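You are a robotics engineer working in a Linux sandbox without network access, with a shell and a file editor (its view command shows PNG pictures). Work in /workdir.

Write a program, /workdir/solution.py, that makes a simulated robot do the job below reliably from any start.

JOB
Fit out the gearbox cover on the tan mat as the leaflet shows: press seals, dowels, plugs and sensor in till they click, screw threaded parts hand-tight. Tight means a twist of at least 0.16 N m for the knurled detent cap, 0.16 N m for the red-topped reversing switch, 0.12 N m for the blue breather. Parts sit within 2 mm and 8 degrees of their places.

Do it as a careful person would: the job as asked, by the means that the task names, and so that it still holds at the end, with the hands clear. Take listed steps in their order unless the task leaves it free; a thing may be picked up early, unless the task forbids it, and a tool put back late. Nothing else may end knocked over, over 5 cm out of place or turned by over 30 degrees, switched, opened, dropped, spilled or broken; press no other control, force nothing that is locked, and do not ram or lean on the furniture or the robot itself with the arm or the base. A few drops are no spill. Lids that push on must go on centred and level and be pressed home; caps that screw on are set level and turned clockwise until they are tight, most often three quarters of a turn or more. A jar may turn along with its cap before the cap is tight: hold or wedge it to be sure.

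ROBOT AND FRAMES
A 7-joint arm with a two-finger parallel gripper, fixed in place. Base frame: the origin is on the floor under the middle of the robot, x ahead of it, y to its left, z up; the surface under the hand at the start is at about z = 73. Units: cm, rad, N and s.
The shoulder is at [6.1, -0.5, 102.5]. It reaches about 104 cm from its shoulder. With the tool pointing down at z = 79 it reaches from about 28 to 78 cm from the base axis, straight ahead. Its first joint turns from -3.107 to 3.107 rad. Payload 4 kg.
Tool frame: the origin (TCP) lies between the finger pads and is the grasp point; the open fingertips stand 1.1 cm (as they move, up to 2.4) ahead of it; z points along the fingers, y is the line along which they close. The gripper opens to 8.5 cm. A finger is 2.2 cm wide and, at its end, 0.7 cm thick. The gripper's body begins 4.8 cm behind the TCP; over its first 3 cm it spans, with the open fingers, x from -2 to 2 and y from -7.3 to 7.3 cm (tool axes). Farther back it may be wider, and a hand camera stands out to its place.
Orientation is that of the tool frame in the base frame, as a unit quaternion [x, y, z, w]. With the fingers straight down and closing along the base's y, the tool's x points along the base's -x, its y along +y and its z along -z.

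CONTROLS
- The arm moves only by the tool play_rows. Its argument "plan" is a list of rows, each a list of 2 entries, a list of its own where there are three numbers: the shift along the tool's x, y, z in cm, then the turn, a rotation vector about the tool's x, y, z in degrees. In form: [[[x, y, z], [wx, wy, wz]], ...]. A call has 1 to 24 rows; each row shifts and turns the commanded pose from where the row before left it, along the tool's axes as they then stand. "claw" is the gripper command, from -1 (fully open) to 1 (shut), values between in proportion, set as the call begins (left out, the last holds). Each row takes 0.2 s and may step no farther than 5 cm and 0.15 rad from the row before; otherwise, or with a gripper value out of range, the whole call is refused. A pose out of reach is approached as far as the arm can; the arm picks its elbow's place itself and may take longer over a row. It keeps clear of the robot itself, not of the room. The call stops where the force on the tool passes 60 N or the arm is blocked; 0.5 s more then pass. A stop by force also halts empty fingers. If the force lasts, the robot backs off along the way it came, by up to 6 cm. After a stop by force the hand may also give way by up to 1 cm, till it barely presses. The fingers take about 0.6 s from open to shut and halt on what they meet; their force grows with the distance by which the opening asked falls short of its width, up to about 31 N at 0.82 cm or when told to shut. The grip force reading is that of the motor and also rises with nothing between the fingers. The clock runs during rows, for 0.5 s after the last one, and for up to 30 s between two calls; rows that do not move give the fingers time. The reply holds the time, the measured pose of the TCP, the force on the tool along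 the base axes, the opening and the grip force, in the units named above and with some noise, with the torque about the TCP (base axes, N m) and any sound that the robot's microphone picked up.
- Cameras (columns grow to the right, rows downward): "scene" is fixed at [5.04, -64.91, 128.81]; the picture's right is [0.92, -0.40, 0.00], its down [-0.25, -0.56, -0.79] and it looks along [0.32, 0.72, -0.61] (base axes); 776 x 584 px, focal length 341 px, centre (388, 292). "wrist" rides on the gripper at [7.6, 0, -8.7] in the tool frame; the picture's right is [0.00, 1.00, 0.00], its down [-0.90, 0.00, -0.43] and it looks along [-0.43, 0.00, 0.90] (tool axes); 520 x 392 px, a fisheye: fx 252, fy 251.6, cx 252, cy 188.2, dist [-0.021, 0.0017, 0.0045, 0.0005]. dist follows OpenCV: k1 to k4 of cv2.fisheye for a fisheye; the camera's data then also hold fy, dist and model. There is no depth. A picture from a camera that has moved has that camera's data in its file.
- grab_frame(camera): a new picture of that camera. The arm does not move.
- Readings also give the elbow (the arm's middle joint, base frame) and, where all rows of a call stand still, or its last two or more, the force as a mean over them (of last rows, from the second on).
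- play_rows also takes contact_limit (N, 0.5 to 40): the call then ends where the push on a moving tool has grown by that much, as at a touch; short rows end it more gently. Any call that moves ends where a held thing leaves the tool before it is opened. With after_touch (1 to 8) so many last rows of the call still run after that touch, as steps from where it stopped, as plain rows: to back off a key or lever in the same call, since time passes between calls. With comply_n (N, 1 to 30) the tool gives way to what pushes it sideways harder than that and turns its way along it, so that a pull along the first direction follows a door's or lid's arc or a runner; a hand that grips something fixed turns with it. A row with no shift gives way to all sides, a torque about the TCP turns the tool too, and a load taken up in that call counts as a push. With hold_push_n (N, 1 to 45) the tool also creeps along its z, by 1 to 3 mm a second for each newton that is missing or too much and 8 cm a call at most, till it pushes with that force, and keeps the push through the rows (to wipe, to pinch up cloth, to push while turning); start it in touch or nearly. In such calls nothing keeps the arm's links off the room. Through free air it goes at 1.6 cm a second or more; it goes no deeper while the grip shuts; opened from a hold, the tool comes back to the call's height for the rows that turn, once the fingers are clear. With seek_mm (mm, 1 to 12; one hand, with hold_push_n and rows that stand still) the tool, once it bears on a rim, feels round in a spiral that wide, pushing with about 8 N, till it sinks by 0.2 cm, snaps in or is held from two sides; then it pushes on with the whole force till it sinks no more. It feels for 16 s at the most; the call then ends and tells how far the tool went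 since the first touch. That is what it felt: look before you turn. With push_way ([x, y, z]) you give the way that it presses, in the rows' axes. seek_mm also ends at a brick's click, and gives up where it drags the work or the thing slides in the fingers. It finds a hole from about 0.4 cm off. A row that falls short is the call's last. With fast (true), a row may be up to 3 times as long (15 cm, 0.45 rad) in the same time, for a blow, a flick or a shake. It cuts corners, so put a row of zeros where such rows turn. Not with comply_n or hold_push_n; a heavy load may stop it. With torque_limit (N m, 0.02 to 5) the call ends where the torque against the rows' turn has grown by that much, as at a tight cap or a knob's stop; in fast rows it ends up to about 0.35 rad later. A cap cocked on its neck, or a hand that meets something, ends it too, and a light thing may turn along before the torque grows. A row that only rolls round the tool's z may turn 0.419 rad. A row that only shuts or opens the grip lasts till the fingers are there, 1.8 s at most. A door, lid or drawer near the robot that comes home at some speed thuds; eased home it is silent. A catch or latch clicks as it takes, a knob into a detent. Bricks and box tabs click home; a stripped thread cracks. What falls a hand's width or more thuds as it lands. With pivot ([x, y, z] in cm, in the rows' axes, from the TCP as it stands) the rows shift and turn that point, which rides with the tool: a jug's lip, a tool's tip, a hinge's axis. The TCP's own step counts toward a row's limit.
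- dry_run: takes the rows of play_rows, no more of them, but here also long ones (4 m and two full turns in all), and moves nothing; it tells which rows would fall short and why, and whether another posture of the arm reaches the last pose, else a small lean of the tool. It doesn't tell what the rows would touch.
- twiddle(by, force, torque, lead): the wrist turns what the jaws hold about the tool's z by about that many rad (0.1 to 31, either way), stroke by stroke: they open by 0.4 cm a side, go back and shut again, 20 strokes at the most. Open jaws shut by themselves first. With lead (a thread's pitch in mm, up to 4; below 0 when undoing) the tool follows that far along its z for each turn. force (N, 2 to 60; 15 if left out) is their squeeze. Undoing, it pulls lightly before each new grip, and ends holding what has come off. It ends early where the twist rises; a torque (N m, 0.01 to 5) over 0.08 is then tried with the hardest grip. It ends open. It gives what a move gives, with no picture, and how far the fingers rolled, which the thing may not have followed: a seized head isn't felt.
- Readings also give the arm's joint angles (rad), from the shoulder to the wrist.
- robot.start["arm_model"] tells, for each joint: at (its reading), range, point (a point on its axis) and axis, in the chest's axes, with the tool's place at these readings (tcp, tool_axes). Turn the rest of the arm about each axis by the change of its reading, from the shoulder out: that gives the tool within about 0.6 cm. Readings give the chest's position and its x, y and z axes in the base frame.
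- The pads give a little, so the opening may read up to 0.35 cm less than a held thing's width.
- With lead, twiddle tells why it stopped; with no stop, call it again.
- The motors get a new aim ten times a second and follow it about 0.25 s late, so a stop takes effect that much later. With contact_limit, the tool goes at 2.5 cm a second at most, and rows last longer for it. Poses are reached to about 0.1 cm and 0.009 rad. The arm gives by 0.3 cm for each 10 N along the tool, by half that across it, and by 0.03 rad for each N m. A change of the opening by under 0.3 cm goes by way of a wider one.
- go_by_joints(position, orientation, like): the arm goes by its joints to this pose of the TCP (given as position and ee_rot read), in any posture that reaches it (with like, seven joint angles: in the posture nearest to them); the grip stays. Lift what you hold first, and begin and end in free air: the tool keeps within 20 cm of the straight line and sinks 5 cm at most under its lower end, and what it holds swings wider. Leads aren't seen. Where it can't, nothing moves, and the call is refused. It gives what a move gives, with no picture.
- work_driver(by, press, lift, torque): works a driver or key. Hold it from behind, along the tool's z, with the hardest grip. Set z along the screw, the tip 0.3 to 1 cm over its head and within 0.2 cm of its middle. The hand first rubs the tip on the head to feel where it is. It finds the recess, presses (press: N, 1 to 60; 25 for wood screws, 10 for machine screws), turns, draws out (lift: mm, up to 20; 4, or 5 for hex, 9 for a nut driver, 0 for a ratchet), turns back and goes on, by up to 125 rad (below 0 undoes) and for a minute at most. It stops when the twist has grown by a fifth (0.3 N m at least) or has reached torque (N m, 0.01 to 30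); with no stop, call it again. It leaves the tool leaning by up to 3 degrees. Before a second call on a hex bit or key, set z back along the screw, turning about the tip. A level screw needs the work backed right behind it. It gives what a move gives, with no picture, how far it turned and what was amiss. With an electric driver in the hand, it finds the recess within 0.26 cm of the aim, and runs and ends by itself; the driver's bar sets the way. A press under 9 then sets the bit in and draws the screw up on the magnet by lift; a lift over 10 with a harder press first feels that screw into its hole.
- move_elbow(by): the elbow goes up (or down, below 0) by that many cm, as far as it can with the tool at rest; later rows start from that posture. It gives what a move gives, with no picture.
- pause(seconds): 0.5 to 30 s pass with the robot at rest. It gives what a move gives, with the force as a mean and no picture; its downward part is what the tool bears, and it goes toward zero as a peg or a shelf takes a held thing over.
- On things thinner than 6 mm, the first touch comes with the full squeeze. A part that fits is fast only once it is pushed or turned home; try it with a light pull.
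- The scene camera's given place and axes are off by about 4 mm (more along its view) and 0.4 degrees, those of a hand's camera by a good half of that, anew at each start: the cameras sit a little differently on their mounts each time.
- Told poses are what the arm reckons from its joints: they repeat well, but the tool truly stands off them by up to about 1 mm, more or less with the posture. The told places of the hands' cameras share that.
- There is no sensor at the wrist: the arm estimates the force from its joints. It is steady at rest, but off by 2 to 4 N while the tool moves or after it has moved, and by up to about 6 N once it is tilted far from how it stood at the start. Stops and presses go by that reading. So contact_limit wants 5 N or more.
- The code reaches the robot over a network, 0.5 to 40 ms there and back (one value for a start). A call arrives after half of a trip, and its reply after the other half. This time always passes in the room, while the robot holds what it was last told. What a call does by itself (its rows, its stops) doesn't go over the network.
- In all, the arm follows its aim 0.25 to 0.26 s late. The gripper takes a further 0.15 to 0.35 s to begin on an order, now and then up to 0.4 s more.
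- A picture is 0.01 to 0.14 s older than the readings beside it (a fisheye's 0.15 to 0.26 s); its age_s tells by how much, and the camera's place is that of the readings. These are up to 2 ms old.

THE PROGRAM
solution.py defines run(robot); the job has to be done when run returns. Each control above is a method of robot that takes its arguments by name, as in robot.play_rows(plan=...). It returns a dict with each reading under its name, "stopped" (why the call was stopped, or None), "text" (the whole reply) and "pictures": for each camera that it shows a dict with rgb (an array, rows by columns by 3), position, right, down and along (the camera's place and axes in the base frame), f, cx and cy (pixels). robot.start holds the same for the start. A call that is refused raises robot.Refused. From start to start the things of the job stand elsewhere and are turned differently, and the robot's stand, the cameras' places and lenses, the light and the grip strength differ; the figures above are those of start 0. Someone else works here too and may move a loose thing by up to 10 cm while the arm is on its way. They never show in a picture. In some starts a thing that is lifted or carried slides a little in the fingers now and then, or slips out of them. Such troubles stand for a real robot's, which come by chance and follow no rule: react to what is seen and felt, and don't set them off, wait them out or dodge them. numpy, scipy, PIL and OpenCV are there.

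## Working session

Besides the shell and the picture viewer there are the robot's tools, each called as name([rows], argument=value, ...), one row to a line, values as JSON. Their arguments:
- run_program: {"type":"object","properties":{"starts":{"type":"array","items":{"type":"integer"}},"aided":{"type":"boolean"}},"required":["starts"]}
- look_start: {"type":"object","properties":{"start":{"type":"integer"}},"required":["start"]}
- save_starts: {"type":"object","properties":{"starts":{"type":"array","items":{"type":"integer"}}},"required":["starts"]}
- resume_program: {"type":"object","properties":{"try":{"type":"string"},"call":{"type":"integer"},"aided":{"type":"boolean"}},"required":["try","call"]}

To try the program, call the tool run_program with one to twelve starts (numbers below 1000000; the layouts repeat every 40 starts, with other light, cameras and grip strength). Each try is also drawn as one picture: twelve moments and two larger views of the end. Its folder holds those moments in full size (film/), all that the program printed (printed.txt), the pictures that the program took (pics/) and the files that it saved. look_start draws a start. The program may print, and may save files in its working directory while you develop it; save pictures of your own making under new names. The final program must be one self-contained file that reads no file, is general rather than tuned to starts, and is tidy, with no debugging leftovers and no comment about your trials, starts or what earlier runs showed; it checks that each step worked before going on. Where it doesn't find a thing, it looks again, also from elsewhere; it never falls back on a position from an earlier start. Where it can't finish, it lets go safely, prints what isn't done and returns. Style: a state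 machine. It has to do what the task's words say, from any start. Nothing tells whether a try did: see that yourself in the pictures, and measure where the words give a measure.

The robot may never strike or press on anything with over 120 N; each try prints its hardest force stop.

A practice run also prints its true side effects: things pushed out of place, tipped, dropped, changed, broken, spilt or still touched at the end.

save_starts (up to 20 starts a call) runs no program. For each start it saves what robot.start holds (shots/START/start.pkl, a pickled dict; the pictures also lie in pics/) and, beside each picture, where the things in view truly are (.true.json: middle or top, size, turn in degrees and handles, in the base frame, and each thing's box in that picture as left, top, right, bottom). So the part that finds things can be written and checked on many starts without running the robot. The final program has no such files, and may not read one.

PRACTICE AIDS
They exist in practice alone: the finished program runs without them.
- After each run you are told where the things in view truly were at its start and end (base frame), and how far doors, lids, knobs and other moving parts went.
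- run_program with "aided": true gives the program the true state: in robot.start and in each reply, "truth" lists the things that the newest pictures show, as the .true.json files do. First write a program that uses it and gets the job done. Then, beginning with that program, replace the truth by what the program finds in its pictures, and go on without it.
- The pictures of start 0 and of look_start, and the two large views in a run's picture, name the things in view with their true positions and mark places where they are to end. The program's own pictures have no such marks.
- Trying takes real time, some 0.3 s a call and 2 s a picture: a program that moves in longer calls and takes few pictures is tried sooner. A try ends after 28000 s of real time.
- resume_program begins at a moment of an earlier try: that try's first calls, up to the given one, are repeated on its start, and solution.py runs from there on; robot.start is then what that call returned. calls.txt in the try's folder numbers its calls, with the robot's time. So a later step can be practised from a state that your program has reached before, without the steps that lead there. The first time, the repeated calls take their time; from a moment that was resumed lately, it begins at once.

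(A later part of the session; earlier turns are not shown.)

```bash
cd /workdir && cat src/35_search.py src/40_plan.py
```

```text
def level_grid(reach, step):
    values = np.arange(-reach, reach + step / 2, step)
    return np.stack(np.meshgrid(values, values, [0.0]), -1).reshape(-1, 3)


def resting(kind, point, axes):
    """A part with these axes that rests on the level of the point, its middle above it."""
    part = Part(kind, np.zeros(3), axes)
    return part.moved(point - at_height(part.middle, part.floor))


def pointing(azimuth, slope, roll):
    return Rotation.from_euler("ZYZ", [azimuth, np.pi / 2 - slope, roll]).as_matrix()


def stances(kind, upright):
    """The axes with which a part can rest on the mat: standing, or else lying and on its head."""
    if upright:
        return [turn_z(a) for a in np.radians(np.arange(0, {SENSOR: 360, SWITCH: 60}.get(kind, 1), 30))]
    rolls = (-np.pi / 2, np.pi / 2) if kind is SENSOR else (np.pi / 6,)
    turns = np.radians(np.arange(0, 180 if kind.reversible else 360, 22.5))
    lying = [pointing(turn, kind.rest, roll) for turn in turns for roll in rolls if kind.width < 2 * kind.length]
    topsy = not kind.reversible and kind not in (PLUNGER, SENSOR)
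    return lying + [axes @ np.diag([1, -1, -1]) for axes in stances(kind, True) if topsy]


def attitudes(kind):
    """Axes in all directions, for a part that has fallen onto something."""
    rolls = np.arange(6) * np.pi / 3 if kind is SENSOR else [0.0]
    slopes = np.radians(np.arange(0 if kind.reversible else -90, 91, 22.5))
    return [pointing(turn, slope, roll) for slope in slopes for roll in rolls
            for turn in np.linspace(0, 2 * np.pi, int(14 * np.cos(slope)) + 1, endpoint=False)]


def best_shift(scenes, part, shifts):
    fit, shown = sum(scene.match(part, shifts) for scene in scenes)
    best = fit.argmax()
    return part.moved(shifts[best], float(fit[best]), float(shown[best]))


def refine(scenes, part, reach=0.6):
    """Fits a part's place closely, and its turn about the vertical where that shows."""
    part = best_shift(scenes, part, level_grid(reach, 0.1))
    if part.kind.flats or abs(part.axes[2, 2]) < 0.95:
        for step in np.radians([16, 8, 4, 2]):
            turned = [part.turned(angle, part.middle) for angle in (-step, 0, step)]
            part = max((best_shift(scenes, p, level_grid(0.4, 0.05)) for p in turned), key=lambda p: p.score)
    return best_shift(scenes, part, level_grid(0.16, 0.02))


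def best_stance(scenes, kind, place, upright, reach):
    """The best match of a kind round a place, or None where no picture shows it."""
    near = [scene for scene in scenes if scene.shows(place)]
    shifts = level_grid(reach, 0.16)
    tries = [best_shift(near, resting(kind, place, axes), shifts) for axes in stances(kind, upright) if near]
    return max(tries, key=lambda part: part.score, default=None)


def identify(scenes, part):
    """Tells whether a part stands, lies or is on its head, and fits it closely."""
    place = at_height(part.middle, part.floor)
    near = [scene for scene in scenes if scene.shows(place)]
    fits = [refine(near, fit) for fit in (best_stance(near, part.kind, place, up, 1.6) for up in (True, False)) if fit]
    return max(fits, key=lambda fit: fit.score * (1.05 if fit.standing else 1), default=part)


def convincing(part):
    return part is not None and part.score > max(100, 0.6 * part.shown)


def still_there(part):
    return part.score > -0.5 * part.shown


def tumbled(scenes, kind, middle):
    """The best match of a kind near a point, at any height and in any attitude."""
    def cube(reach):
        return box_points(*[(-reach, reach)] * 3, reach / 5)

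    def around(middle, axes):
        return Part(kind, middle - axes[:, 2] * kind.length / 2, axes)

    near = [scene for scene in scenes if scene.shows(middle)]
    if len(near) < 2:
        return None
    fits = sorted((best_shift(near, around(middle, axes), cube(1.5)) for axes in attitudes(kind)),
                  key=lambda fit: fit.score)[-3:]
    for step in np.radians([12, 12, 6, 3]):
        spins = Rotation.from_rotvec(step * np.vstack([np.zeros(3), np.eye(3), -np.eye(3)])).as_matrix()
        fits = [max((best_shift(near, around(fit.middle, spin @ fit.axes), cube(0.4)) for spin in spins),
                    key=lambda fit: fit.score) for fit in fits]
    return max(fits, key=lambda fit: fit.score)


def odd_points(scenes, station, kind):
    """The points on and round the cover at which most pictures show something like a kind."""
    points = station.cover.to_base(box_points((-13, 14), (-26, 20), (TABLE + 0.7, 80), 0.5))
    oddness = sum(sample(cv2.GaussianBlur(scene.oddities([kind]), (0, 0), 6), scene.view.project(points))
                  for scene in scenes)
    for _ in range(3):
        point = points[oddness.argmax()]
        if oddness.max() > 0.5:
            yield point
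        oddness[np.linalg.norm((points - point)[:, :2], axis=1) < 3] = 0


def find_fallen(scenes, station, kind):
    """Finds one part of a kind: on the mat, or where it has fallen onto or against something."""
    found = find_parts(scenes, station, [kind])
    for scene in scenes:
        scene.explain(station.loose)
    points = [part.middle for part in found] + list(odd_points(scenes, station, kind))
    found += [tumbled(scenes, kind, point) for point in points]
    found = [part for part in found if convincing(part) and station.can_hold(part)]
    return max(found, key=lambda part: part.score * (1.2 if part.on_mat else 1), default=None)


def odd_places(scenes, station, kinds):
    """Places on the bench where something unexplained shows."""
    x, y = np.meshgrid(np.arange(*BENCH[0], 0.25), np.arange(*BENCH[1], 0.25))
    points = station.cover.to_base(np.stack([x, y, 0 * x + TABLE + 1], -1))
    oddness = np.zeros(x.shape, np.float32)
    for scene in scenes:
        rays = points - scene.view.eye
        steep = -rays[..., 2] > 0.6 * np.linalg.norm(rays, axis=-1)
        seen = sample(scene.oddities(kinds), scene.view.project(points)) * steep
        oddness = np.maximum(oddness, cv2.GaussianBlur(np.float32(seen), (0, 0), 2))
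    places = []
    while oddness.max() > 0.45 and len(places) < 60:
        row, column = np.unravel_index(oddness.argmax(), oddness.shape)
        places.append(at_height(points[row, column], TABLE))
        cv2.circle(oddness, (int(column), int(row)), 11, 0, -1)
    return places


def find_parts(scenes, station, wanted):
    """Finds the wanted kinds, the clearest first, in what the known parts leave unexplained."""
    wanted, found = list(wanted), []

    def propose(kind, place, upright):
        part = best_stance(scenes, kind, place, upright, 2.9)
        if convincing(part) and station.can_hold(part):
            pool.append((part, place, upright, len(found)))

    for upright in (True, False):
        for scene in scenes:
            scene.explain(station.loose + found)
        pool = []
        for place in odd_places(scenes, station, wanted) if wanted else []:
            for kind in dict.fromkeys(wanted):
                propose(kind, place, upright)
        while pool and wanted:
            pool.sort(key=lambda entry: entry[0].score - 0.5 * entry[0].shown)
            part, place, upright, age = pool.pop()
            if part.kind not in wanted:
                continue
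            if all(np.linalg.norm(other.middle - part.middle) > 7 for other in found[age:]):
                found.append(identify(scenes, part))
                wanted.remove(part.kind)
                for scene in scenes:
                    scene.explain(station.loose + found)
            propose(part.kind, place, upright)
    return found


# ---------------------------------------------------------------- grips and placings

# Heights of the part's foot: where it meets its bore, where it stops when it is set in, and
# where it ends. The twist is asked of a threaded part, well above what counts as tight.
Step = namedtuple("Step", "kind bore entry set seat finish twist", defaults=[0.0])
STEPS = (
    Step(LARGE_BEARING, "large", 76.94, 76.2, 76.2, "slip"),
    Step(SMALL_BEARING, "small", 76.94, 76.2, 76.2, "slip"),
    Step(LARGE_SEAL, "large", 77.7, 77.15, 76.94, "click"),
    Step(SMALL_SEAL, "small", 77.6, 77.1, 76.94, "click"),
    Step(PLUNGER, "detent", 78.54, 76.2, 76.2, "slip"),
    Step(SPRING, "detent", 80.0, 77.25, 77.25, "slip"),
    Step(CAP, "detent", 80.0, 78.3, 77.8, "screw", 0.22),
    Step(BREATHER, "vent", 78.23, 77.6, 77.1, "screw", 0.17),
    Step(SWITCH, "switch", 77.62, 77.2, 76.7, "screw", 0.22),
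    Step(SENSOR, "sensor", 78.02, 76.7, 76.41, "click"),
    Step(DOWEL, "dowel 1", 77.33, 76.6, 76.2, "click"),
    Step(DOWEL, "dowel 2", 77.33, 76.6, 76.2, "click"),
    Step(PLUG, "port 1", 77.23, 76.7, 76.4, "click"),
    Step(PLUG, "port 2", 77.23, 76.7, 76.4, "click"),
    Step(PLUG, "port 3", 77.23, 76.7, 76.4, "click"),
)
SOFT = (LARGE_SEAL, SMALL_SEAL)
STAND_OFF = 6.0
SWIVELS = np.radians(np.arange(-135, 136, 15))
SKEWS = np.radians([0, -10, 10, -20, 20])
UPRIGHT_TILTS = np.radians(np.r_[-12:18:3, 18:71:4])
LEANING_TILTS = np.radians(np.arange(-40, 61, 5))
TILT_RANGE = np.radians([-42, 68])

# The width is what the jaws close on; the part is given as it will be once they have.
Grip = namedtuple("Grip", "cost pose opening width part")


def azimuth(way):
    return np.arctan2(way[1], way[0])


def backed(pose, distance):
    return shifted(pose, -distance * tool_axes(pose.heading, pose.tilt)[:, 2])


def headings_at(point, angle=None, spacing=2 * np.pi):
    """Headings that the wrist can take at a point: all, or those at a spacing from an angle."""
    bearing = bearing_of(point)
    if angle is None:
        return bearing + SWIVELS
    return bearing + wrap(angle - bearing + np.arange(0, 6.2, spacing))


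def cramp(room):
    """What it costs to work with so little room."""
    return 12 * np.maximum(0.8 - room, 0) ** 2 + 0.15 * np.maximum(2.0 - room, 0)


def tips_at(point, width, heading, tilt, floor):
    """The pose with the fingertips round a point; leaning, their lower corner stays off the floor."""
    inset = 0.5 * np.clip(tilt / 0.35, -1, 1)
    dip = (1.1 - abs(inset)) * abs(np.sin(tilt))
    point = at_height(point, max(point[2] + dip / 2, floor + 0.17 + dip))
    return Pose(point - tool_axes(heading, tilt) @ [-inset, 0, fingertip(width)], heading, tilt)


def lowest_tip(pose, opening):
    return pose.point[2] - fingertip(opening) * np.cos(pose.tilt) - 1.1 * abs(np.sin(pose.tilt))


class Held:
    """A part in the tool's frame."""

    def __init__(self, part, pose, width):
        axes = tool_axes(pose.heading, pose.tilt)
        self.kind, self.part = part.kind, Part(part.kind, (part.foot - pose.point) @ axes, axes.T @ part.axes)
        axis = part.axes[:, 2]
        self.crosswise = abs(self.part.axes[1, 2]) < 0.3
        self.tilt, self.width = pose.tilt, width
        self.slope = np.arctan2(axis[2], axis @ flat(pose.heading))

    def centre(self):
        """The closing jaws have brought its axis between them."""
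        self.part = self.part.moved([0, -self.part.middle[1], 0])

    def tilt_for(self, slope):
        """The tool's tilt that gives the part's axis this slope."""
        return self.tilt + wrap(slope - self.slope)

    def at(self, pose):
        axes = tool_axes(pose.heading, pose.tilt)
        return Part(self.kind, pose.point + axes @ self.part.foot, axes @ self.part.axes)

    def pose_for(self, foot, heading, tilt):
        return Pose(foot - tool_axes(heading, tilt) @ self.part.foot, heading, tilt)

    def resting_tilt(self):
        """The tilt for setting it down as near to standing as the hand can, and a rank for what is left to do."""
        if not self.crosswise:
            return self.tilt, 2.5
        ends = (np.pi / 2, -np.pi / 2) if self.kind.reversible else (np.pi / 2,)
        tilts = [(self.tilt_for(end), np.clip(self.tilt_for(end), *TILT_RANGE)) for end in ends]
        wanted, tilt = min(tilts, key=lambda pair: 10 * abs(pair[0] - pair[1]) + abs(pair[0]))
        return tilt, 0 if wanted == tilt else 0.5 + abs(wanted - tilt)


def least_tilt(point):
    """The tilt that the tool needs to have its fingertips at a point."""
    poses = (tips_at(point, 1.0, bearing_of(point), tilt, TABLE) for tilt in np.radians(np.arange(0, 60)))
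    return next((pose.tilt for pose in poses if reachable(pose)), np.pi / 3)


def needed_tilt(station, step):
    """The tilt that the tool needs to bring a part over its bore."""
    return least_tilt(at_height(bore_centre(station.cover, step.bore), step.entry + 0.6 + step.kind.hold))


def placing(station, held, step):
    """The best pose that sets the held part into its bore, or None if it needs a new grip."""
    tilt = held.tilt_for(np.pi / 2)
    if not held.crosswise or abs(tilt) > needed_tilt(station, step) + (0.04 if step.finish == "screw" else 0.15):
        return None
    foot = at_height(bore_centre(station.cover, step.bore), step.set)
    headings = headings_at(foot)
    if held.kind is SENSOR:
        ear = azimuth(held.at(Pose(foot, 0.0, tilt)).axes[:, 0])
        headings = headings_at(foot, station.cover.angle + np.pi - ear)
    poses = [held.pose_for(foot, heading, tilt) for heading in headings]
    poses = [pose for pose in poses if reachable(pose) and reachable(shifted(pose, (step.entry - step.set) * UP))]
    if not poses:
        return None
    room = station.room(poses, held.width + 0.7, station.at_bore(step.bore))
    costs = cramp(room) + [0.2 * abs(pose.heading - bearing_of(foot)) for pose in poses]
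    return poses[costs.argmin()] if room[costs.argmin()] > 0.1 else None


def holds(part):
    """The ways to take a part, as (point for the fingertips, width, heading, skew).

    Jaws that are skew to the part's flats or length turn it as they close.
    """
    kind, axis = part.kind, part.axes[:, 2]
    head = part.foot + axis * (kind.hold + kind.length) / 2
    if axis[2] > 0.97:
        ways = [(part.foot + kind.hold * axis, kind.width, azimuth(part.axes[:, 0]), kind.flats)]
    elif axis[2] < -0.97:
        ways = [(head - 0.4 * UP, kind.width, azimuth(part.axes[:, 0]), kind.flats)]
    else:
        ways = [(head - depth * UP, kind.width, azimuth(axis), np.pi) for depth in (0.9, 0.3)]
    if abs(axis[2]) < 0.5:
        ways.append((part.middle - 0.6 * UP, kind.length, azimuth(axis) + np.pi / 2, np.pi))
    for point, width, angle, spacing in ways:
        for skew in SKEWS if spacing else [0.0]:
            for heading in headings_at(point, angle + skew, spacing) if spacing else headings_at(point):
                yield point, width, heading, skew


def best_grip(station, part, step):
    """The grip that has room and brings the part nearest to its bore, or None."""
    options = []
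    tilts = np.r_[needed_tilt(station, step), UPRIGHT_TILTS] if part.standing else LEANING_TILTS
    for point, width, heading, skew in holds(part):
        taken = part.turned(skew, point)
        for pose in (tips_at(point, width, heading, tilt, part.floor) for tilt in tilts):
            if reachable(pose) and reachable(backed(pose, STAND_OFF)):
                tilt, rank = Held(taken, pose, width).resting_tilt()
                cost = (2.5 * rank + abs(pose.tilt) + abs(tilt) + 0.5 * (tilt < -0.5) + 3 * abs(skew)
                        + 0.2 * abs(heading - bearing_of(point)))
                options.append(Grip(cost, pose, width + 2.2 * abs(skew), width, taken))
    best = None
    for grip in sorted(options, key=lambda grip: grip.cost):
        if best and grip.cost > best.cost:
            break
        way = [backed(grip.pose, distance) for distance in (0, 2, 4, STAND_OFF)] + [shifted(grip.pose, 2 * UP)]
        shut = station.room(way, grip.width, [part]).min()
        if shut <= 0:
            continue
        regrip = 0.0 if part.standing and placing(station, Held(grip.part, grip.pose, grip.width), step) else 1.0
        for play, risk in ((1.5, 0.0), (0.7, 0.4)):
            room = min(shut, station.room(way, grip.opening + play, [part]).min())
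            cost = grip.cost + regrip + risk + cramp(room)
            if room > 0 and not (best and cost > best.cost):
                best = grip._replace(cost=cost, opening=grip.opening + play)
    return best


def resting_place(station, held, near):
    """The pose that sets the held part down on a free spot of the mat within easy reach."""
    tilt, rank = held.resting_tilt()
    spots = station.cover.to_base(box_points((MAT[0][0] + 4, 9), (MAT[1][0] + 4, MAT[1][1] - 3), (TABLE, TABLE), 1.5)[::2])
    free = np.min([station.gap(spots + height * UP) for height in (0.5, 4)], 0)
    out = np.linalg.norm((spots - SHOULDER)[:, :2], axis=1)
    costs = (0.02 * np.linalg.norm(spots - near, axis=1) + 0.25 * np.maximum(6.5 + min(2 * rank, 2) - free, 0)
             + 0.2 * np.maximum(out - (56 if rank else 66), 0) + 0.2 * np.maximum(36 - out, 0))
    best = (np.inf, None)
    for cost, spot in sorted(zip(costs, spots), key=lambda option: option[0])[:150]:
        if cost > best[0]:
            break
        poses = []
        for heading in headings_at(spot)[::2]:
            part = held.at(Pose(np.zeros(3), heading, tilt))
            poses.append(Pose(spot - at_height(part.middle, part.floor), heading, tilt))
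        poses = [shifted(pose, max(TABLE + 0.17 - lowest_tip(pose, held.width), 0) * UP) for pose in poses]
        for pose in (pose for pose in poses if reachable(pose) and reachable(backed(pose, STAND_OFF))):
            room = station.room([pose, backed(pose, 3)], held.width + 1.2).min()
            total = cost + cramp(room) + 0.1 * abs(pose.heading - bearing_of(spot))
            best = min(best, (total, pose), key=lambda option: option[0])
    return best[1]


def best_drag(station, part):
    """Where the shut fingers touch a part from above and which way they draw it into the open, or None."""
    top = at_height(part.middle, part.post[3])
    poses = [Pose(top - tool_axes(heading, tilt) @ [-1.1 * np.sign(tilt), 0, fingertip(0)], heading, tilt)
             for heading in headings_at(top) for tilt in np.radians(np.arange(0, 66, 8))]
    poses = [pose for pose in poses if reachable(pose) and reachable(shifted(pose, 2 * UP))]
    if not poses:
        return None
    room = np.minimum(*(station.room([shifted(pose, rise * UP) for pose in poses], 0.0, [part]) for rise in (-0.2, 2)))
    poses = [poses[i] for i in np.argsort(cramp(room) + [0.5 * pose.tilt for pose in poses])[:8] if room[i] > 0]
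    outline, best = part.corners + 0.3 * UP, (-np.inf, None)
    tight = min(station.gap(outline, [part], 10).min(), 0.2) - 0.3
    for way in ring(16):
        for pose in poses:
            for length in (2, 4, 7, 11):
                path = [shifted(pose, way * at) for at in np.arange(1, length + 0.5)]
                gaps = station.gap(np.array([outline + via.point - pose.point for via in path]), [part], 10).min(1)
                if (gaps.min() < tight or station.room(path, 0.0, [part]).min() < 0.1 or not reachable(path[-1])
                        or not inside(station.cover.to_local(top + way * length), *MAT, 3)):
                    break
                nearer = np.linalg.norm(top - SHOULDER) - np.linalg.norm(top + way * length - SHOULDER)
                gain = min(gaps[-1], 5) + 0.2 * nearer - 0.15 * length
                best = max(best, (gain, (pose, way * length)), key=lambda option: option[0])
    return best[1]


def working_pose(station, point, opening, bore):
    """The steepest pose with room that has the fingertips at a point over a bore."""
    tilt = least_tilt(point)
    poses = [Pose(point - tool_axes(heading, tilt)[:, 2] * fingertip(opening), heading, tilt)
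             for heading in headings_at(point)]
    poses = [pose for pose in poses if reachable(pose)] or [poses[len(poses) // 2]]
    room = station.room(poses, opening, station.at_bore(bore))
    return poses[np.argmin(cramp(room) + [0.2 * abs(pose.heading - bearing_of(point)) for pose in poses])]
```

```bash
cd /workdir && cat src/50_job.py; cat dev/trace.py dev/sum.py dev/show.sh
```

```text
# ---------------------------------------------------------------- the job

COVER_VIEWS = (((-1, -7, 77), 19, -1.5), ((-1, 7, 77), 19, -1.5), ((-2, 0, 77), 25, 0.0),
               ((-1, 7, 77), 19, 1.5), ((-1, -7, 77), 19, 1.5))
MAT_VIEWS = tuple(((x, y, TABLE), 28, 0.0) for x, y in ((16, 30), (-10, 26), (-15, 0), (-10, -26), (14, -29)))
CLOSE_VIEWS = tuple(((x, y, TABLE), 22, swivel) for x, y, swivel in (
    (22, 30, -0.4), (6, 28, 0.5), (-12, 30, 0.5), (-14, 12, -0.8), (-14, -8, 0.8), (-14, -28, -0.5),
    (0, -17, 0.6), (4, -30, -0.5), (22, -29, 0.4), (10, -7, 0.0), (10, 8, 0.0)))
TOUCH = 6
PRESSES = (14, 26, 40)
MAX_TRIES = 12
THREAD_LEAD = 1.5


class Job:
    """A state machine: each state does one thing, checks it and returns the next state."""

    def __init__(self, robot):
        self.robot, self.arm = robot, Arm(robot)
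        self.mount = np.zeros(6)
        self.station, self.bare_views = None, []
        self.todo, self.undone = list(STEPS), []
        self.step = self.part = self.inspected = self.grip = None
        self.held = self.target = self.released = None
        self.tries = self.refusals = 0

    def run(self):
        state = self.find_cover
        while state:
            try:
                state = state()
            except self.robot.Refused as refusal:
                state = self.recover(refusal)

    # ------------------------------------------------------------ tools of the states

    def look(self):
        return View(self.robot.grab_frame(camera="wrist")["pictures"]["wrist"], self.arm, self.mount)

    def move(self, *poses, **options):
        """A move through free air, taken up again once if it is stopped with an empty hand."""
        return self.arm.go(*poses, **options) or (not self.held and self.arm.go(poses[-1], **options))

    def travel(self, goal, opening=None, rest=0):
        load = self.held.part.corners if self.held else None
        path = self.station.route(self.arm.pose, goal, max(self.arm.opening, opening or 0), load)
        return self.move(*path, step=2.2 if self.held else 4.5, opening=opening, rest=rest)

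    def look_from(self, pose):
        self.travel(pose, FULL_OPENING, rest=2)
        return self.look()

    def tour(self, sights):
        """Pictures of points in the cover's frame, each from a distance and with a swivel."""
        station = self.station
        poses = [station.viewpoint(station.cover.to_base(point), *rest) for point, *rest in sights]
        return [self.look_from(pose) for pose in poses if pose]

    def scenes(self, sights):
        return [Scene(view, self.station) for view in self.tour(sights)]

    def scenes_round(self, point):
        x, y, _ = self.station.cover.to_local(point)
        return self.scenes([((x + off, y, TABLE), 22, swivel) for off, swivel in ((2, -1.0), (-2, 1.0))])

    def missing(self):
        """The kinds that are still needed and whose place is not known."""
        kinds = [step.kind for step in self.todo]
        for part in self.station.loose:
            if part.kind in kinds:
                kinds.remove(part.kind)
        return kinds

    def review(self, scenes):
        """Forgets the parts that have left their places on the mat; True if all are there."""
        loose, gone = self.station.loose, []
        for part in (part for part in loose if part.on_mat):
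            for scene in scenes:
                scene.explain([other for other in loose if other is not part])
            near = [scene for scene in scenes if scene.shows_well(part)]
            if near and not still_there(best_shift(near, part, level_grid(0.4, 0.1))):
                gone.append(part)
        self.station.loose = [part for part in loose if part not in gone]
        return not gone

    def take_stock(self, scenes):
        self.review(scenes)
        if self.step and self.step.kind in self.missing():
            self.station.loose += filter(None, [find_fallen(scenes, self.station, self.step.kind)])
        self.station.loose += find_parts(scenes, self.station, self.missing())

    def holding(self):
        arm, held = self.arm, self.held
        return arm.squeeze > 0.7 if held.kind in SOFT else arm.opening > min(0.5 * held.width, 0.6)

    def close_on(self, kind, width):
        """Shuts the jaws, only lightly on rubber."""
        self.arm.wait(3, opening=width - 1.1 if kind in SOFT else 0.0)

    def foot_height(self):
        return self.held.at(self.arm.pose).foot[2]

    def feel_down(self, pose, depth, force, step=0.2):
        """From a pose straight down till the push has grown by the force; True at a touch."""
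        return not self.arm.go(shifted(pose, -depth * UP), step=step, contact_limit=force)

    def let_go(self, play=0.9):
        """Opens a little and draws the hand back."""
        self.arm.wait(3, opening=self.held.width + play if self.held else None)
        self.held = None
        self.move(backed(self.arm.pose, 1.5), within_reach(backed(self.arm.pose, 4)), step=2.0)

    # ------------------------------------------------------------ getting to know the station

    def find_cover(self):
        arm = self.arm
        cover, score = search_cover(View(self.robot.start["pictures"]["wrist"], arm, self.mount))
        first = bearing_of(cover.origin) if score > 0.5 else 0.4
        arm.go(within_reach(arm.pose._replace(point=at_height(arm.point, 110))), opening=FULL_OPENING)
        arm.unfold(at_height(SHOULDER + 40 * flat(first), 110))
        for bearing in first + np.array([0, -0.5, -1.0, -1.5, 0.5, 1.0]):
            arm.go(Pose(at_height(SHOULDER + 54 * flat(bearing), 106), bearing, 0.25), rest=2)
            view = self.look()
            cover, score = search_cover(view)
            if score > 0.6:
                cover, self.mount, _ = fit_cover([view], cover, self.mount)
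                self.station = Station(cover)
                return self.survey
        return self.finish

    def survey(self):
        self.bare_views = self.tour(COVER_VIEWS)
        views = self.bare_views + self.tour(MAT_VIEWS)
        cover, self.mount, error = fit_cover(views, self.station.cover, self.mount)
        if error > 0.5:
            self.tries += 1
            return self.find_cover if self.tries < 3 else self.finish
        self.station = Station(cover)
        leaflet = find_leaflet([Scene(view, self.station) for view in views], cover)
        if leaflet:
            self.station.place_leaflet(*leaflet)
        self.take_stock([Scene(view, self.station) for view in views])
        if self.missing():
            self.take_stock(self.scenes(CLOSE_VIEWS))
        return self.next_step

    def search(self):
        """Looks for what has gone: round the hand and on the cover, then ever more widely."""
        station = self.station
        scenes = self.scenes_round(self.arm.point)
        compared = [Scene(self.look_from(view.pose), station, view) for view in self.bare_views]
        self.take_stock(scenes + compared)
        for sights in (MAT_VIEWS, CLOSE_VIEWS):
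            if self.missing():
                self.take_stock(self.scenes(sights) + compared)
        if not any(part.kind is self.step.kind for part in station.loose):
            return self.give_up("it was not found")
        return self.approach

    def inspect(self):
        """Looks closely at a part that does not stand as it should, from two sides."""
        station, part = self.station, self.part
        scenes = self.scenes_round(part.middle)
        station.loose = [other for other in station.loose if other is not part]
        self.inspected = find_fallen(scenes, station, part.kind)
        if not self.inspected:
            return self.search
        station.loose.append(self.inspected)
        return self.approach

    # ------------------------------------------------------------ one step of the leaflet

    def next_step(self):
        if not self.todo:
            return self.finish
        self.step, self.tries = self.todo[0], 0
        if any(step.bore == self.step.bore for step, _ in self.undone):
            return self.give_up("the part below it is not in")
        if max(abs(self.arm.joints[2]), abs(self.arm.joints[4])) > 0.5:
            rest = at_height(SHOULDER + 42 * flat(bearing_of(self.station.cover.origin)), 104)
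            self.travel(Pose(rest, self.arm.pose.heading, 0.0))
            self.arm.unfold(rest)
        return self.approach

    def approach(self):
        """Chooses a part and a grip, and looks at the part from just before the grip."""
        self.tries += 1
        if self.tries > MAX_TRIES:
            return self.give_up("it took too many tries")
        station = self.station
        parts = [part for part in station.loose if part.kind is self.step.kind]
        if not parts:
            return self.search
        grips = [(best_grip(station, part, self.step), part) for part in parts]
        self.grip, self.part = min(grips, key=lambda option: option[0].cost if option[0] else np.inf)
        part = self.part
        if part.on_mat and not (part.standing and self.grip) and part is not self.inspected:
            return self.inspect
        if not self.grip:
            return self.drag
        self.travel(backed(self.grip.pose, STAND_OFF), self.grip.opening, rest=2)
        if not part.on_mat:
            return self.pick
        scene = Scene(self.look(), station)
        station.loose.remove(part)
        scene.explain(station.loose)
        self.part = self.inspected = refine([scene], part, 1.0)
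        if not still_there(self.part):
            return self.search
        station.loose.append(self.part)
        if not self.review([scene]):
            return self.search
        self.grip = best_grip(station, self.part, self.step)
        if not self.grip or np.linalg.norm(self.part.middle - part.middle) > 0.55:
            return self.approach
        return self.pick

    def drag(self):
        """Draws a part out of a tight spot with the shut fingers on top of it."""
        arm, plan = self.arm, best_drag(self.station, self.part)
        if not plan:
            return self.give_up("the hand has no room to take it")
        pose, shift = plan
        self.travel(within_reach(backed(shifted(pose, 1.5 * UP), 4)), 0.0)
        arm.go(shifted(pose, 1.5 * UP), shifted(pose, 0.5 * UP), step=0.5, contact_limit=8)
        self.feel_down(pose, 0.6, TOUCH, step=0.1)
        arm.go(shifted(arm.pose, shift - 0.12 * UP), step=0.4, contact_limit=15)
        arm.go(within_reach(shifted(arm.pose, 2 * UP)), step=1.0)
        self.station.loose.remove(self.part)
        return self.search

    def pick(self):
        arm, part, grip = self.arm, self.part, self.grip
        self.travel(backed(grip.pose, 4), grip.opening)
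        arm.go(backed(grip.pose, 2.2), step=2.0)
        if arm.go(grip.pose, step=0.5, contact_limit=10):
            arm.settle(grip.pose)
        self.station.loose.remove(part)
        if np.linalg.norm(arm.point - grip.pose.point) > 0.6:
            self.let_go()
            return self.search
        arm.sounds.clear()
        self.close_on(part.kind, grip.width)
        self.held = Held(grip.part, arm.pose, grip.width)
        self.held.centre()
        if not self.holding() or (part.standing and part.kind not in SOFT and abs(arm.opening - grip.width) > 0.35):
            self.let_go(grip.opening - grip.width)
            return self.search
        if part.kind not in SOFT:
            self.held.width = arm.opening
        arm.go(shifted(arm.pose, 1.0 * UP), within_reach(shifted(arm.pose, 3.0 * UP)), step=1.0)
        if not self.holding():
            return self.lost
        return self.carry if part.standing and placing(self.station, self.held, self.step) else self.set_down

    def set_down(self):
        """Puts the part on a free spot, standing if it can, to take it again with a better grip."""
        pose = resting_place(self.station, self.held, self.part.foot)
        self.travel(within_reach(shifted(pose, 2.5 * UP)))
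        if not self.holding():
            return self.lost
        if self.arm.go(shifted(pose, 0.6 * UP), step=0.5, contact_limit=8):
            self.feel_down(pose, 0.0 if self.held.kind in SOFT else 0.15, 5, step=0.1)
        part = self.held.at(pose)
        self.let_go(1.2)
        self.part = resting(part.kind, at_height(part.middle, TABLE), turn_z(azimuth(part.axes[:, 0])))
        self.station.loose.append(self.part)
        return self.approach if self.grip.part.standing else self.inspect

    def lost(self):
        self.held = None
        self.arm.wait(5)
        self.move(within_reach(shifted(self.arm.pose, 3 * UP)))
        return self.search

    def carry(self):
        """Takes the part to just above its bore."""
        step = self.step
        self.target = placing(self.station, self.held, step)
        self.travel(within_reach(shifted(self.target, (step.entry - step.set + 2.5) * UP)), rest=1)
        return self.set_in if self.holding() else self.lost

    def set_in(self):
        """Lowers the part into its bore, feeling for the bore if it lands on the rim."""
        arm, step, target = self.arm, self.step, self.target
        above = shifted(target, (step.entry - step.set + 0.35) * UP)
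        if arm.go(above, step=0.5, contact_limit=8):
            arm.settle(above)
        if not self.holding():
            return self.lost
        if step.kind in SOFT:
            arm.wait(2, opening=self.held.width - 0.6)
            circling = [shifted(target, 0.18 * flat(k * np.pi / 4) + 0.45 * max(1 - k / 8, 0) * UP) for k in range(17)]
            arm.go(*circling, target, step=0.14)
        else:
            self.feel_down(target, 0.3 if step.finish == "screw" else 0.0, TOUCH, step=0.15)
            if not self.entered():
                arm.wait(2, hold_push_n=9, seek_mm=6, push_way=(-UP @ arm.axes).tolist())
            if not self.entered():
                return self.take_out
        if step.finish == "screw":
            return self.screw
        self.released = arm.pose, self.held
        self.let_go(0.7)
        return self.press

    def entered(self):
        step = self.step
        deep_enough = max(step.set + 0.25, BORES[step.bore].rim - 0.35)
        return self.arm.heard("snap") or self.foot_height() < deep_enough

    def press(self):
        """Presses the part home with the fingertips and checks its height by touch."""
        arm, step = self.arm, self.step
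        height = max([step.seat + step.kind.length] + [part.post[3] for part in self.station.at_bore(step.bore)])
        top = at_height(bore_centre(self.station.cover, step.bore), height)
        opening = step.kind.width - 1.6 if step.kind.width > 2 else 0.0
        pose = working_pose(self.station, top, opening, step.bore)
        above = shifted(pose, (step.set - step.seat + 0.8) * UP)
        self.move(within_reach(shifted(above, 1.5 * UP)), opening=opening)
        if arm.go(above, step=0.5, contact_limit=8):
            arm.settle(above, 0.1)
        for force in PRESSES if step.finish == "click" else (TOUCH,):
            self.feel_down(pose, 0.35 + 0.035 * force, force, step=0.12)
            excess = arm.point[2] - pose.point[2]
            clicked = step.finish != "click" or arm.heard("snap")
            arm.go(shifted(pose, (max(excess, 0) + 0.3) * UP))
            if clicked or not -0.25 < excess < step.entry - step.seat - 0.15:
                break
        self.move(within_reach(backed(above, 3)))
        if clicked and (abs(excess) < 0.25 or step.finish == "click"):
            return self.done
        return self.search if excess < -0.25 else self.retake

    def screw(self):
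        """Turns the part in till the twist is reached."""
        arm = self.arm
        for _ in range(3):
            arm.read(self.robot.twiddle(by=24.0, lead=THREAD_LEAD, torque=self.step.twist))
            if arm.stopped:
                break
        self.released = arm.pose, self.held
        tight = "torque asked" in (arm.stopped or "")
        self.held = None
        self.let_go()
        return self.press if tight else self.retake

    def retake(self):
        """Grips a part that does not sit right where the hand left it, and unscrews it if need be."""
        arm, (pose, held) = self.arm, self.released
        self.travel(within_reach(backed(pose, 3)), held.width + 1.0)
        arm.go(pose, step=0.4, contact_limit=8)
        for _ in range(2 if self.step.finish == "screw" else 0):
            arm.read(self.robot.twiddle(by=-24.0, lead=-THREAD_LEAD))
            if arm.stopped:
                break
        self.close_on(held.kind, held.width)
        self.held = held
        return self.take_out

    def take_out(self):
        """Lifts a part that did not go in, to take it anew from the mat."""
        rise = self.step.entry + 2.5 - self.foot_height()
        self.arm.go(within_reach(shifted(self.arm.pose, rise * UP)), step=0.4, contact_limit=20)
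        if not self.holding():
            return self.lost
        if self.arm.stopped:
            self.let_go()
            return self.give_up("it is stuck in its bore")
        return self.set_down

    def done(self):
        step, cover = self.todo.pop(0), self.station.cover
        foot = at_height(bore_centre(cover, step.bore), step.seat)
        self.station.fitted.append(Part(step.kind, foot, turn_z(cover.angle + np.pi)))
        return self.next_step

    # ------------------------------------------------------------ ending

    def give_up(self, why):
        self.undone.append((self.todo.pop(0), why))
        return self.next_step

    def recover(self, refusal):
        self.refusals += 1
        if self.refusals > 5 or not self.step:
            print(f"The robot refused a call: {refusal}")
            return self.finish if self.refusals < 8 else None
        return self.set_down if self.held else self.approach

    def finish(self):
        self.arm.go(within_reach(self.arm.pose._replace(point=at_height(self.arm.point, max(self.arm.point[2], 95)))))
        for step, why in self.undone + [(step, "the cover was not found") for step in self.todo]:
            print(f"Not done: {step.kind.name} ({step.bore}): {why}.")
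        if not self.undone and not self.todo:
            print("All parts are fitted.")


def run(robot):
    Job(robot).run()


# ---- development tracing (not part of the final program)
import pickle as _pk, time as _tm, traceback as _tb
_LOG = open('log.txt', 'w', buffering=1); _PICS = []
def _log(*a): print(*a, file=_LOG)
class _Spy:
    def __init__(s, robot): s.r = robot; s.start = robot.start; s.Refused = robot.Refused; s.n = 0; s.job = None; s.t = 0; s.all = {}
    def __getattr__(s, name):
        f = getattr(s.r, name)
        def call(**k):
            s.n += 1; o = f(**k); s.t = o.get('t', s.t)
            if name == 'grab_frame':
                j = s.job; _PICS.append(dict(tag=j.state, n=s.n, pic=o['pictures']['wrist'], point=j.arm.point, axes=j.arm.axes, pose=tuple(j.arm.pose), opening=j.arm.opening, truth=o.get('truth'), step=j.step and (j.step.kind.name, j.step.bore),
                    loose=j.station and [(p.kind.name, p.foot, p.axes) for p in j.station.loose], fitted=j.station and [(p.kind.name, p.foot, p.axes) for p in j.station.fitted], held=j.held and (j.held.part.foot, j.held.part.axes)))
                _log(f'   {s.n} picture {len(_PICS)-1}'); s.truth = o.get('truth'); s.all.update({(t['name'], tuple(np.round(t['centre']))): t for t in s.truth or [] if 'centre' in t})
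            else:
                extra = [l for l in o['text'].split('\n') if l.startswith(('heard', 'stopped', 'the tool went', 'fingers rolled', 'strokes'))]
                opts = {a: (round(b, 2) if isinstance(b, float) else b) for a, b in k.items() if a not in ('plan', 'like', 'position', 'orientation', 'push_way')}
                _log(f"   {s.n} t{s.t:.0f} {name if name != 'play_rows' else len(k['plan'])} {opts or ''} p{o['position']} f{np.round(o['contact_force']).astype(int).tolist()} w{o['grip_width']} g{o['grip_force']:.1f} {' | '.join(extra).replace('the force on the tool changed by as much as was asked; the commanded pose now lies on the row', 'TOUCH#').split('#')[0][:170]}")
            return o
        return call
def _truth(job, spy, tag):
    if 'truth' not in spy.start or not job.step: return
    job.look(); ts = [t for t in spy.truth if t['name'] == job.step.kind.name]
    if not ts: _log('  TRUTH', tag, 'unseen'); return
    t = min(ts, key=lambda t: np.linalg.norm(np.array(t['centre']) - job.arm.point)); c = np.array(t['centre'])
    if job.step.kind is SENSOR: c = c + 0.8 * flat(np.radians(t['yaw'] + 90))
    s = f"  TRUTH {tag} {t['centre']} yaw {t['yaw']} tilt {t['tilt']} z {t['foot_top_z']} from bore {np.round((c - bore_centre(job.station.cover, job.step.bore))[:2], 2)}"
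    if job.held: s += f" in hand off {np.round((c - job.held.at(job.arm.pose).middle) @ job.arm.axes, 2)}"
    _log(s)
def _run(self):
    spy = self.robot; spy.job = self; state = self.find_cover; last = None
    try:
        while state:
            self.state = state.__name__; t = _tm.process_time()
            a = self.arm; _log(f"{self.state} {self.step.kind.name + '/' + self.step.bore if self.step else ''} sw {np.degrees(a.pose.heading - bearing_of(a.point)):.0f} tilt {np.degrees(a.pose.tilt):.0f} j {np.round(a.joints, 1).tolist()}")
            if self.state in TRUTH_AT: _truth(self, spy, self.state)
            if self.state == 'approach' and last in ('search', 'inspect') and 'truth' in spy.start: _log('  TRUE', [(t['centre'], t['tilt']) for t in spy.all.values() if t['name'] == self.step.kind.name])
            if self.state in ('search', 'inspect'): spy.all = {}
            last = self.state
            if self.state == 'pick': _log(f'  part {self.part.foot.round(2)} axis {self.part.axes[:, 2].round(2)} q {self.part.score / max(self.part.shown, 1):.2f} grip cost {self.grip.cost:.2f} w {self.grip.width} open {self.grip.opening:.1f} tilt {np.degrees(self.grip.pose.tilt):.0f}')
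            n = len(self.undone)
            try: state = state()
            except self.robot.Refused as refusal: _log('REFUSED', refusal); state = self.recover(refusal)
            if len(self.undone) > n: _log('GAVE UP', self.undone[-1][1])
            if self.state in ('survey', 'search', 'inspect') and self.station: _log('  missing', [k.name for k in self.missing()], 'odd', [(p.kind.name[:12], p.middle.round(1).tolist(), p.axes[:, 2].round(2).tolist(), round(p.score), round(p.shown)) for p in self.station.loose if not p.standing])
    except Exception:
        _log(_tb.format_exc()); raise
    finally:
        st = self.station
        _pk.dump(dict(D=_PICS, cover=st and (*st.cover.origin[:2], st.cover.angle), mount=self.mount, leaflet=st and st.leaflet_place), open('data.pkl', 'wb'))
TRUTH_AT = ('carry', 'set_down', 'set_in', 'press', 'done', 'lost', 'retake', 'take_out')
Job.run = _run
def run(robot):
    Job(_Spy(robot)).run()
"""Per step: the states gone through, shown only where they are not the plain way."""
import sys,re,glob
for d in sys.argv[1:]:
  for f in sorted(glob.glob(d+'/log.txt'),key=lambda f:int(f.split('start')[1].split('/')[0])):
    steps=[]; n=0; pre=[]
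    for l in open(f):
        m=re.match(r'   (\d+) ',l)
        if m: n=int(m[1])
        if l.startswith('next_step'): steps.append([None,n,[]]); continue
        cur=steps[-1][2] if steps else pre
        m=re.match(r'([a-z_]+) (.*?) ?sw ',l)
        if m:
            if steps and not steps[-1][0]: steps[-1][0]=m[2]
            cur.append(m[1])
        elif l.startswith(('GAVE','REFUSED','Trace')): cur.append('<'+l.strip()[:60]+'>')
        elif 'passed its limit' in l: cur.append(f'!60N@{n}')
        elif 'thud' in l: cur.append(f'!thud@{n}')
        elif 'crack' in l: cur.append(f'!crack@{n}')
        elif 'blocked' in l: cur.append(f'!blocked@{n}')
        elif 'seek_mm' in l: cur.append('seek')
    print('==',f.split('/')[-2],' '.join(pre))
    for name,n,st in steps:
        s=' '.join(st).replace('approach pick carry set_in','OK').replace('approach pick set_down','re')
        if not re.fullmatch(r'(re )?OK (seek )?(press|screw) done|finish',s): print(f'  {name} @{n}:',re.sub(r'\b(\w+ \w+|\w+)( \1\b){2,}',lambda m:f'({m[1]})*',s)[:330])
show () 
{ 
    awk -v a=$2 -v b=$3 '/^   [0-9]+ /{n=$1} n>=a && n<=b' runs/$1/log.txt | grep -v " picture " | sed -e 's/ j \[.*//' -e "s/[{}']//g" -e 's/contact_limit/lim/' | cut -c1-${4:-175}
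}
```

run_program(starts=[10,19,13], aided=true)

```text
start 10: the program ran to its end; ended at 1878 s after 918 calls; force stops 0; side effects: none; picture: runs/012_start10/film.png
truly, at the start (base frame, cm): large ball bearing middle [48.3, 72.4, 73.8], turned -34.0 degrees; small ball bearing middle [65.7, 10.0, 73.7], turned -28.0 degrees; detent plunger middle [68.1, 1.6, 74.9], turned -98.0 degrees; green detent spring middle [39.3, 33.6, 74.3], turned -77.0 degrees; large oil seal middle [27.9, 52.5, 73.6], turned 6.0 degrees; small oil seal middle [58.0, 15.8, 73.6], turned -146.0 degrees; hollow dowel middle [42.1, 27.3, 74.1], turned -63.0 degrees; hollow dowel middle [45.5, 22.6, 74.1], turned -10.0 degrees; yellow port plug middle [33.8, 60.6, 73.8], turned -23.0 degrees; yellow port plug middle [33.5, 37.1, 73.8], turned -178.0 degrees; yellow port plug middle [46.0, 60.4, 73.8], turned -68.0 degrees; knurled detent cap middle [43.7, 53.4, 74.3], turned -36.0 degrees; black speed sensor middle [49.8, 25.1, 75.2], turned 172.0 degrees; red-topped reversing switch middle [81.8, 18.7, 74.6], turned 114.0 degrees; blue breather middle [78.0, 14.7, 74.7], turned -157.0 degrees; bronze planet bush middle [15.6, 58.0, 74.2], turned 170.0 degrees
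truly, at the end (base frame, cm): large ball bearing middle [52.1, 43.3, 77.0], turned -62.0 degrees; small ball bearing middle [59.4, 40.4, 76.9], turned -9.0 degrees; large oil seal middle [51.2, 44.3, 77.9], turned -37.0 degrees; small oil seal middle [57.9, 40.2, 77.7], turned -168.0 degrees; hollow dowel middle [45.1, 41.8, 77.3], turned -52.0 degrees; hollow dowel middle [45.5, 22.6, 74.1], turned -10.0 degrees; yellow port plug middle [58.3, 45.8, 77.3], turned -17.0 degrees; yellow port plug middle [48.9, 37.6, 77.3], turned 168.0 degrees; yellow port plug middle [53.2, 34.5, 77.2], turned -134.0 degrees; knurled detent cap middle [64.9, 37.2, 79.2], turned -65.0 degrees; black speed sensor middle [58.8, 32.5, 78.6], turned -45.0 degrees; red-topped reversing switch middle [62.4, 25.3, 78.4], turned 149.0 degrees; blue breather middle [65.9, 30.8, 78.8], turned -148.0 degrees; gearbox cover leaflet middle [74.3, 51.0, 86.3], turned -47.0 degrees
Not done: large oil seal (large): it was not found.
Not done: small oil seal (small): it was not found.
Not done: hollow dowel (dowel 2): it took too many tries.

start 19: the program ran to its end; ended at 1052 s after 557 calls; force stops 0; side effects: none; picture: runs/012_start19/film.png
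truly, at the start (base frame, cm): large ball bearing middle [56.9, 55.3, 73.8], turned -80.0 degrees; small ball bearing middle [96.7, 9.6, 73.7], turned -5.0 degrees; detent plunger middle [50.2, 20.7, 74.9], turned -143.0 degrees; green detent spring middle [56.0, 41.6, 74.3], turned -122.0 degrees; large oil seal middle [39.1, 37.2, 73.6], turned 118.0 degrees; small oil seal middle [72.9, -7.3, 73.6], turned 120.0 degrees; hollow dowel middle [48.0, 13.1, 74.1], turned 114.0 degrees; hollow dowel middle [80.8, 1.8, 74.1], turned 39.0 degrees; yellow port plug middle [46.7, 23.6, 73.8], turned -128.0 degrees; yellow port plug middle [53.8, 46.3, 73.8], turned -47.0 degrees; yellow port plug middle [59.1, 3.7, 73.8], turned 4.0 degrees; knurled detent cap middle [48.5, 35.1, 74.3], turned -23.0 degrees; black speed sensor middle [62.7, 10.1, 75.2], turned -31.0 degrees; red-topped reversing switch middle [65.0, -2.5, 74.6], turned -175.0 degrees; blue breather middle [75.2, 8.4, 74.1], turned -104.0 degrees; bronze planet bush middle [22.6, 43.8, 74.2], turned 170.0 degrees
truly, at the end (base frame, cm): large ball bearing middle [59.1, 29.1, 77.0], turned -113.0 degrees; small ball bearing middle [66.5, 26.3, 76.9], turned -2.0 degrees; large oil seal middle [59.1, 29.1, 77.5], turned 102.0 degrees; small oil seal middle [66.5, 26.3, 77.5], turned 138.0 degrees; hollow dowel middle [52.1, 27.7, 77.3], turned 133.0 degrees; hollow dowel middle [78.3, 17.9, 77.3], turned 52.0 degrees; yellow port plug middle [65.3, 31.7, 77.3], turned -100.0 degrees; yellow port plug middle [60.2, 20.4, 77.3], turned -101.0 degrees; yellow port plug middle [56.0, 23.5, 77.3], turned 24.0 degrees; knurled detent cap middle [72.0, 23.0, 79.2], turned -33.0 degrees; black speed sensor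 middle [65.9, 18.4, 78.6], turned -45.0 degrees; red-topped reversing switch middle [69.4, 11.2, 78.4], turned -163.0 degrees; blue breather middle [71.6, -7.4, 74.1], turned -170.0 degrees; gearbox cover leaflet middle [81.3, 37.4, 86.3], turned -47.0 degrees
Not done: blue breather (vent): it took too many tries.

start 13: the program ran to its end; ended at 1623 s after 708 calls; force stops 0; side effects: none; picture: runs/012_start13/film.png
truly, at the start (base frame, cm): large ball bearing middle [42.9, 40.9, 73.8], turned 5.0 degrees; small ball bearing middle [70.9, 1.1, 73.7], turned -85.0 degrees; detent plunger middle [79.0, 11.8, 74.9], turned 105.0 degrees; green detent spring middle [47.7, 31.2, 74.3], turned -160.0 degrees; large oil seal middle [62.9, 64.5, 73.6], turned -148.0 degrees; small oil seal middle [84.1, -2.8, 73.6], turned -46.0 degrees; hollow dowel middle [41.4, 49.5, 74.1], turned -37.0 degrees; hollow dowel middle [87.5, 1.3, 74.1], turned 107.0 degrees; yellow port plug middle [51.7, 27.3, 73.8], turned 177.0 degrees; yellow port plug middle [32.0, 39.7, 73.8], turned 32.0 degrees; yellow port plug middle [52.8, 55.3, 73.8], turned 26.0 degrees; knurled detent cap middle [39.7, 31.1, 74.3], turned 97.0 degrees; black speed sensor middle [56.6, 19.8, 75.2], turned 57.0 degrees; red-topped reversing switch middle [68.2, 12.9, 74.6], turned -141.0 degrees; blue breather middle [78.7, 1.1, 74.7], turned 127.0 degrees
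truly, at the end (base frame, cm): large ball bearing middle [62.7, 32.7, 77.0], turned 36.0 degrees; small ball bearing middle [70.0, 29.9, 76.9], turned -62.0 degrees; large oil seal middle [62.7, 32.7, 77.5], turned 177.0 degrees; small oil seal middle [70.0, 29.8, 77.5], turned -49.0 degrees; hollow dowel middle [55.7, 31.2, 77.3], turned -62.0 degrees; hollow dowel middle [81.8, 21.4, 77.3], turned 120.0 degrees; yellow port plug middle [63.8, 23.9, 77.3], turned 139.0 degrees; yellow port plug middle [59.5, 27.0, 77.3], turned 1.0 degrees; yellow port plug middle [68.9, 35.2, 77.3], turned 35.0 degrees; knurled detent cap middle [75.5, 26.6, 79.2], turned 80.0 degrees; black speed sensor middle [69.4, 21.9, 78.6], turned -45.0 degrees; red-topped reversing switch middle [60.1, 4.8, 74.3], turned 0.0 degrees; blue breather middle [76.5, 20.2, 78.8], turned 148.0 degrees; gearbox cover leaflet middle [84.1, 41.9, 86.3], turned -43.0 degrees
Not done: red-topped reversing switch (switch): it took too many tries.
```

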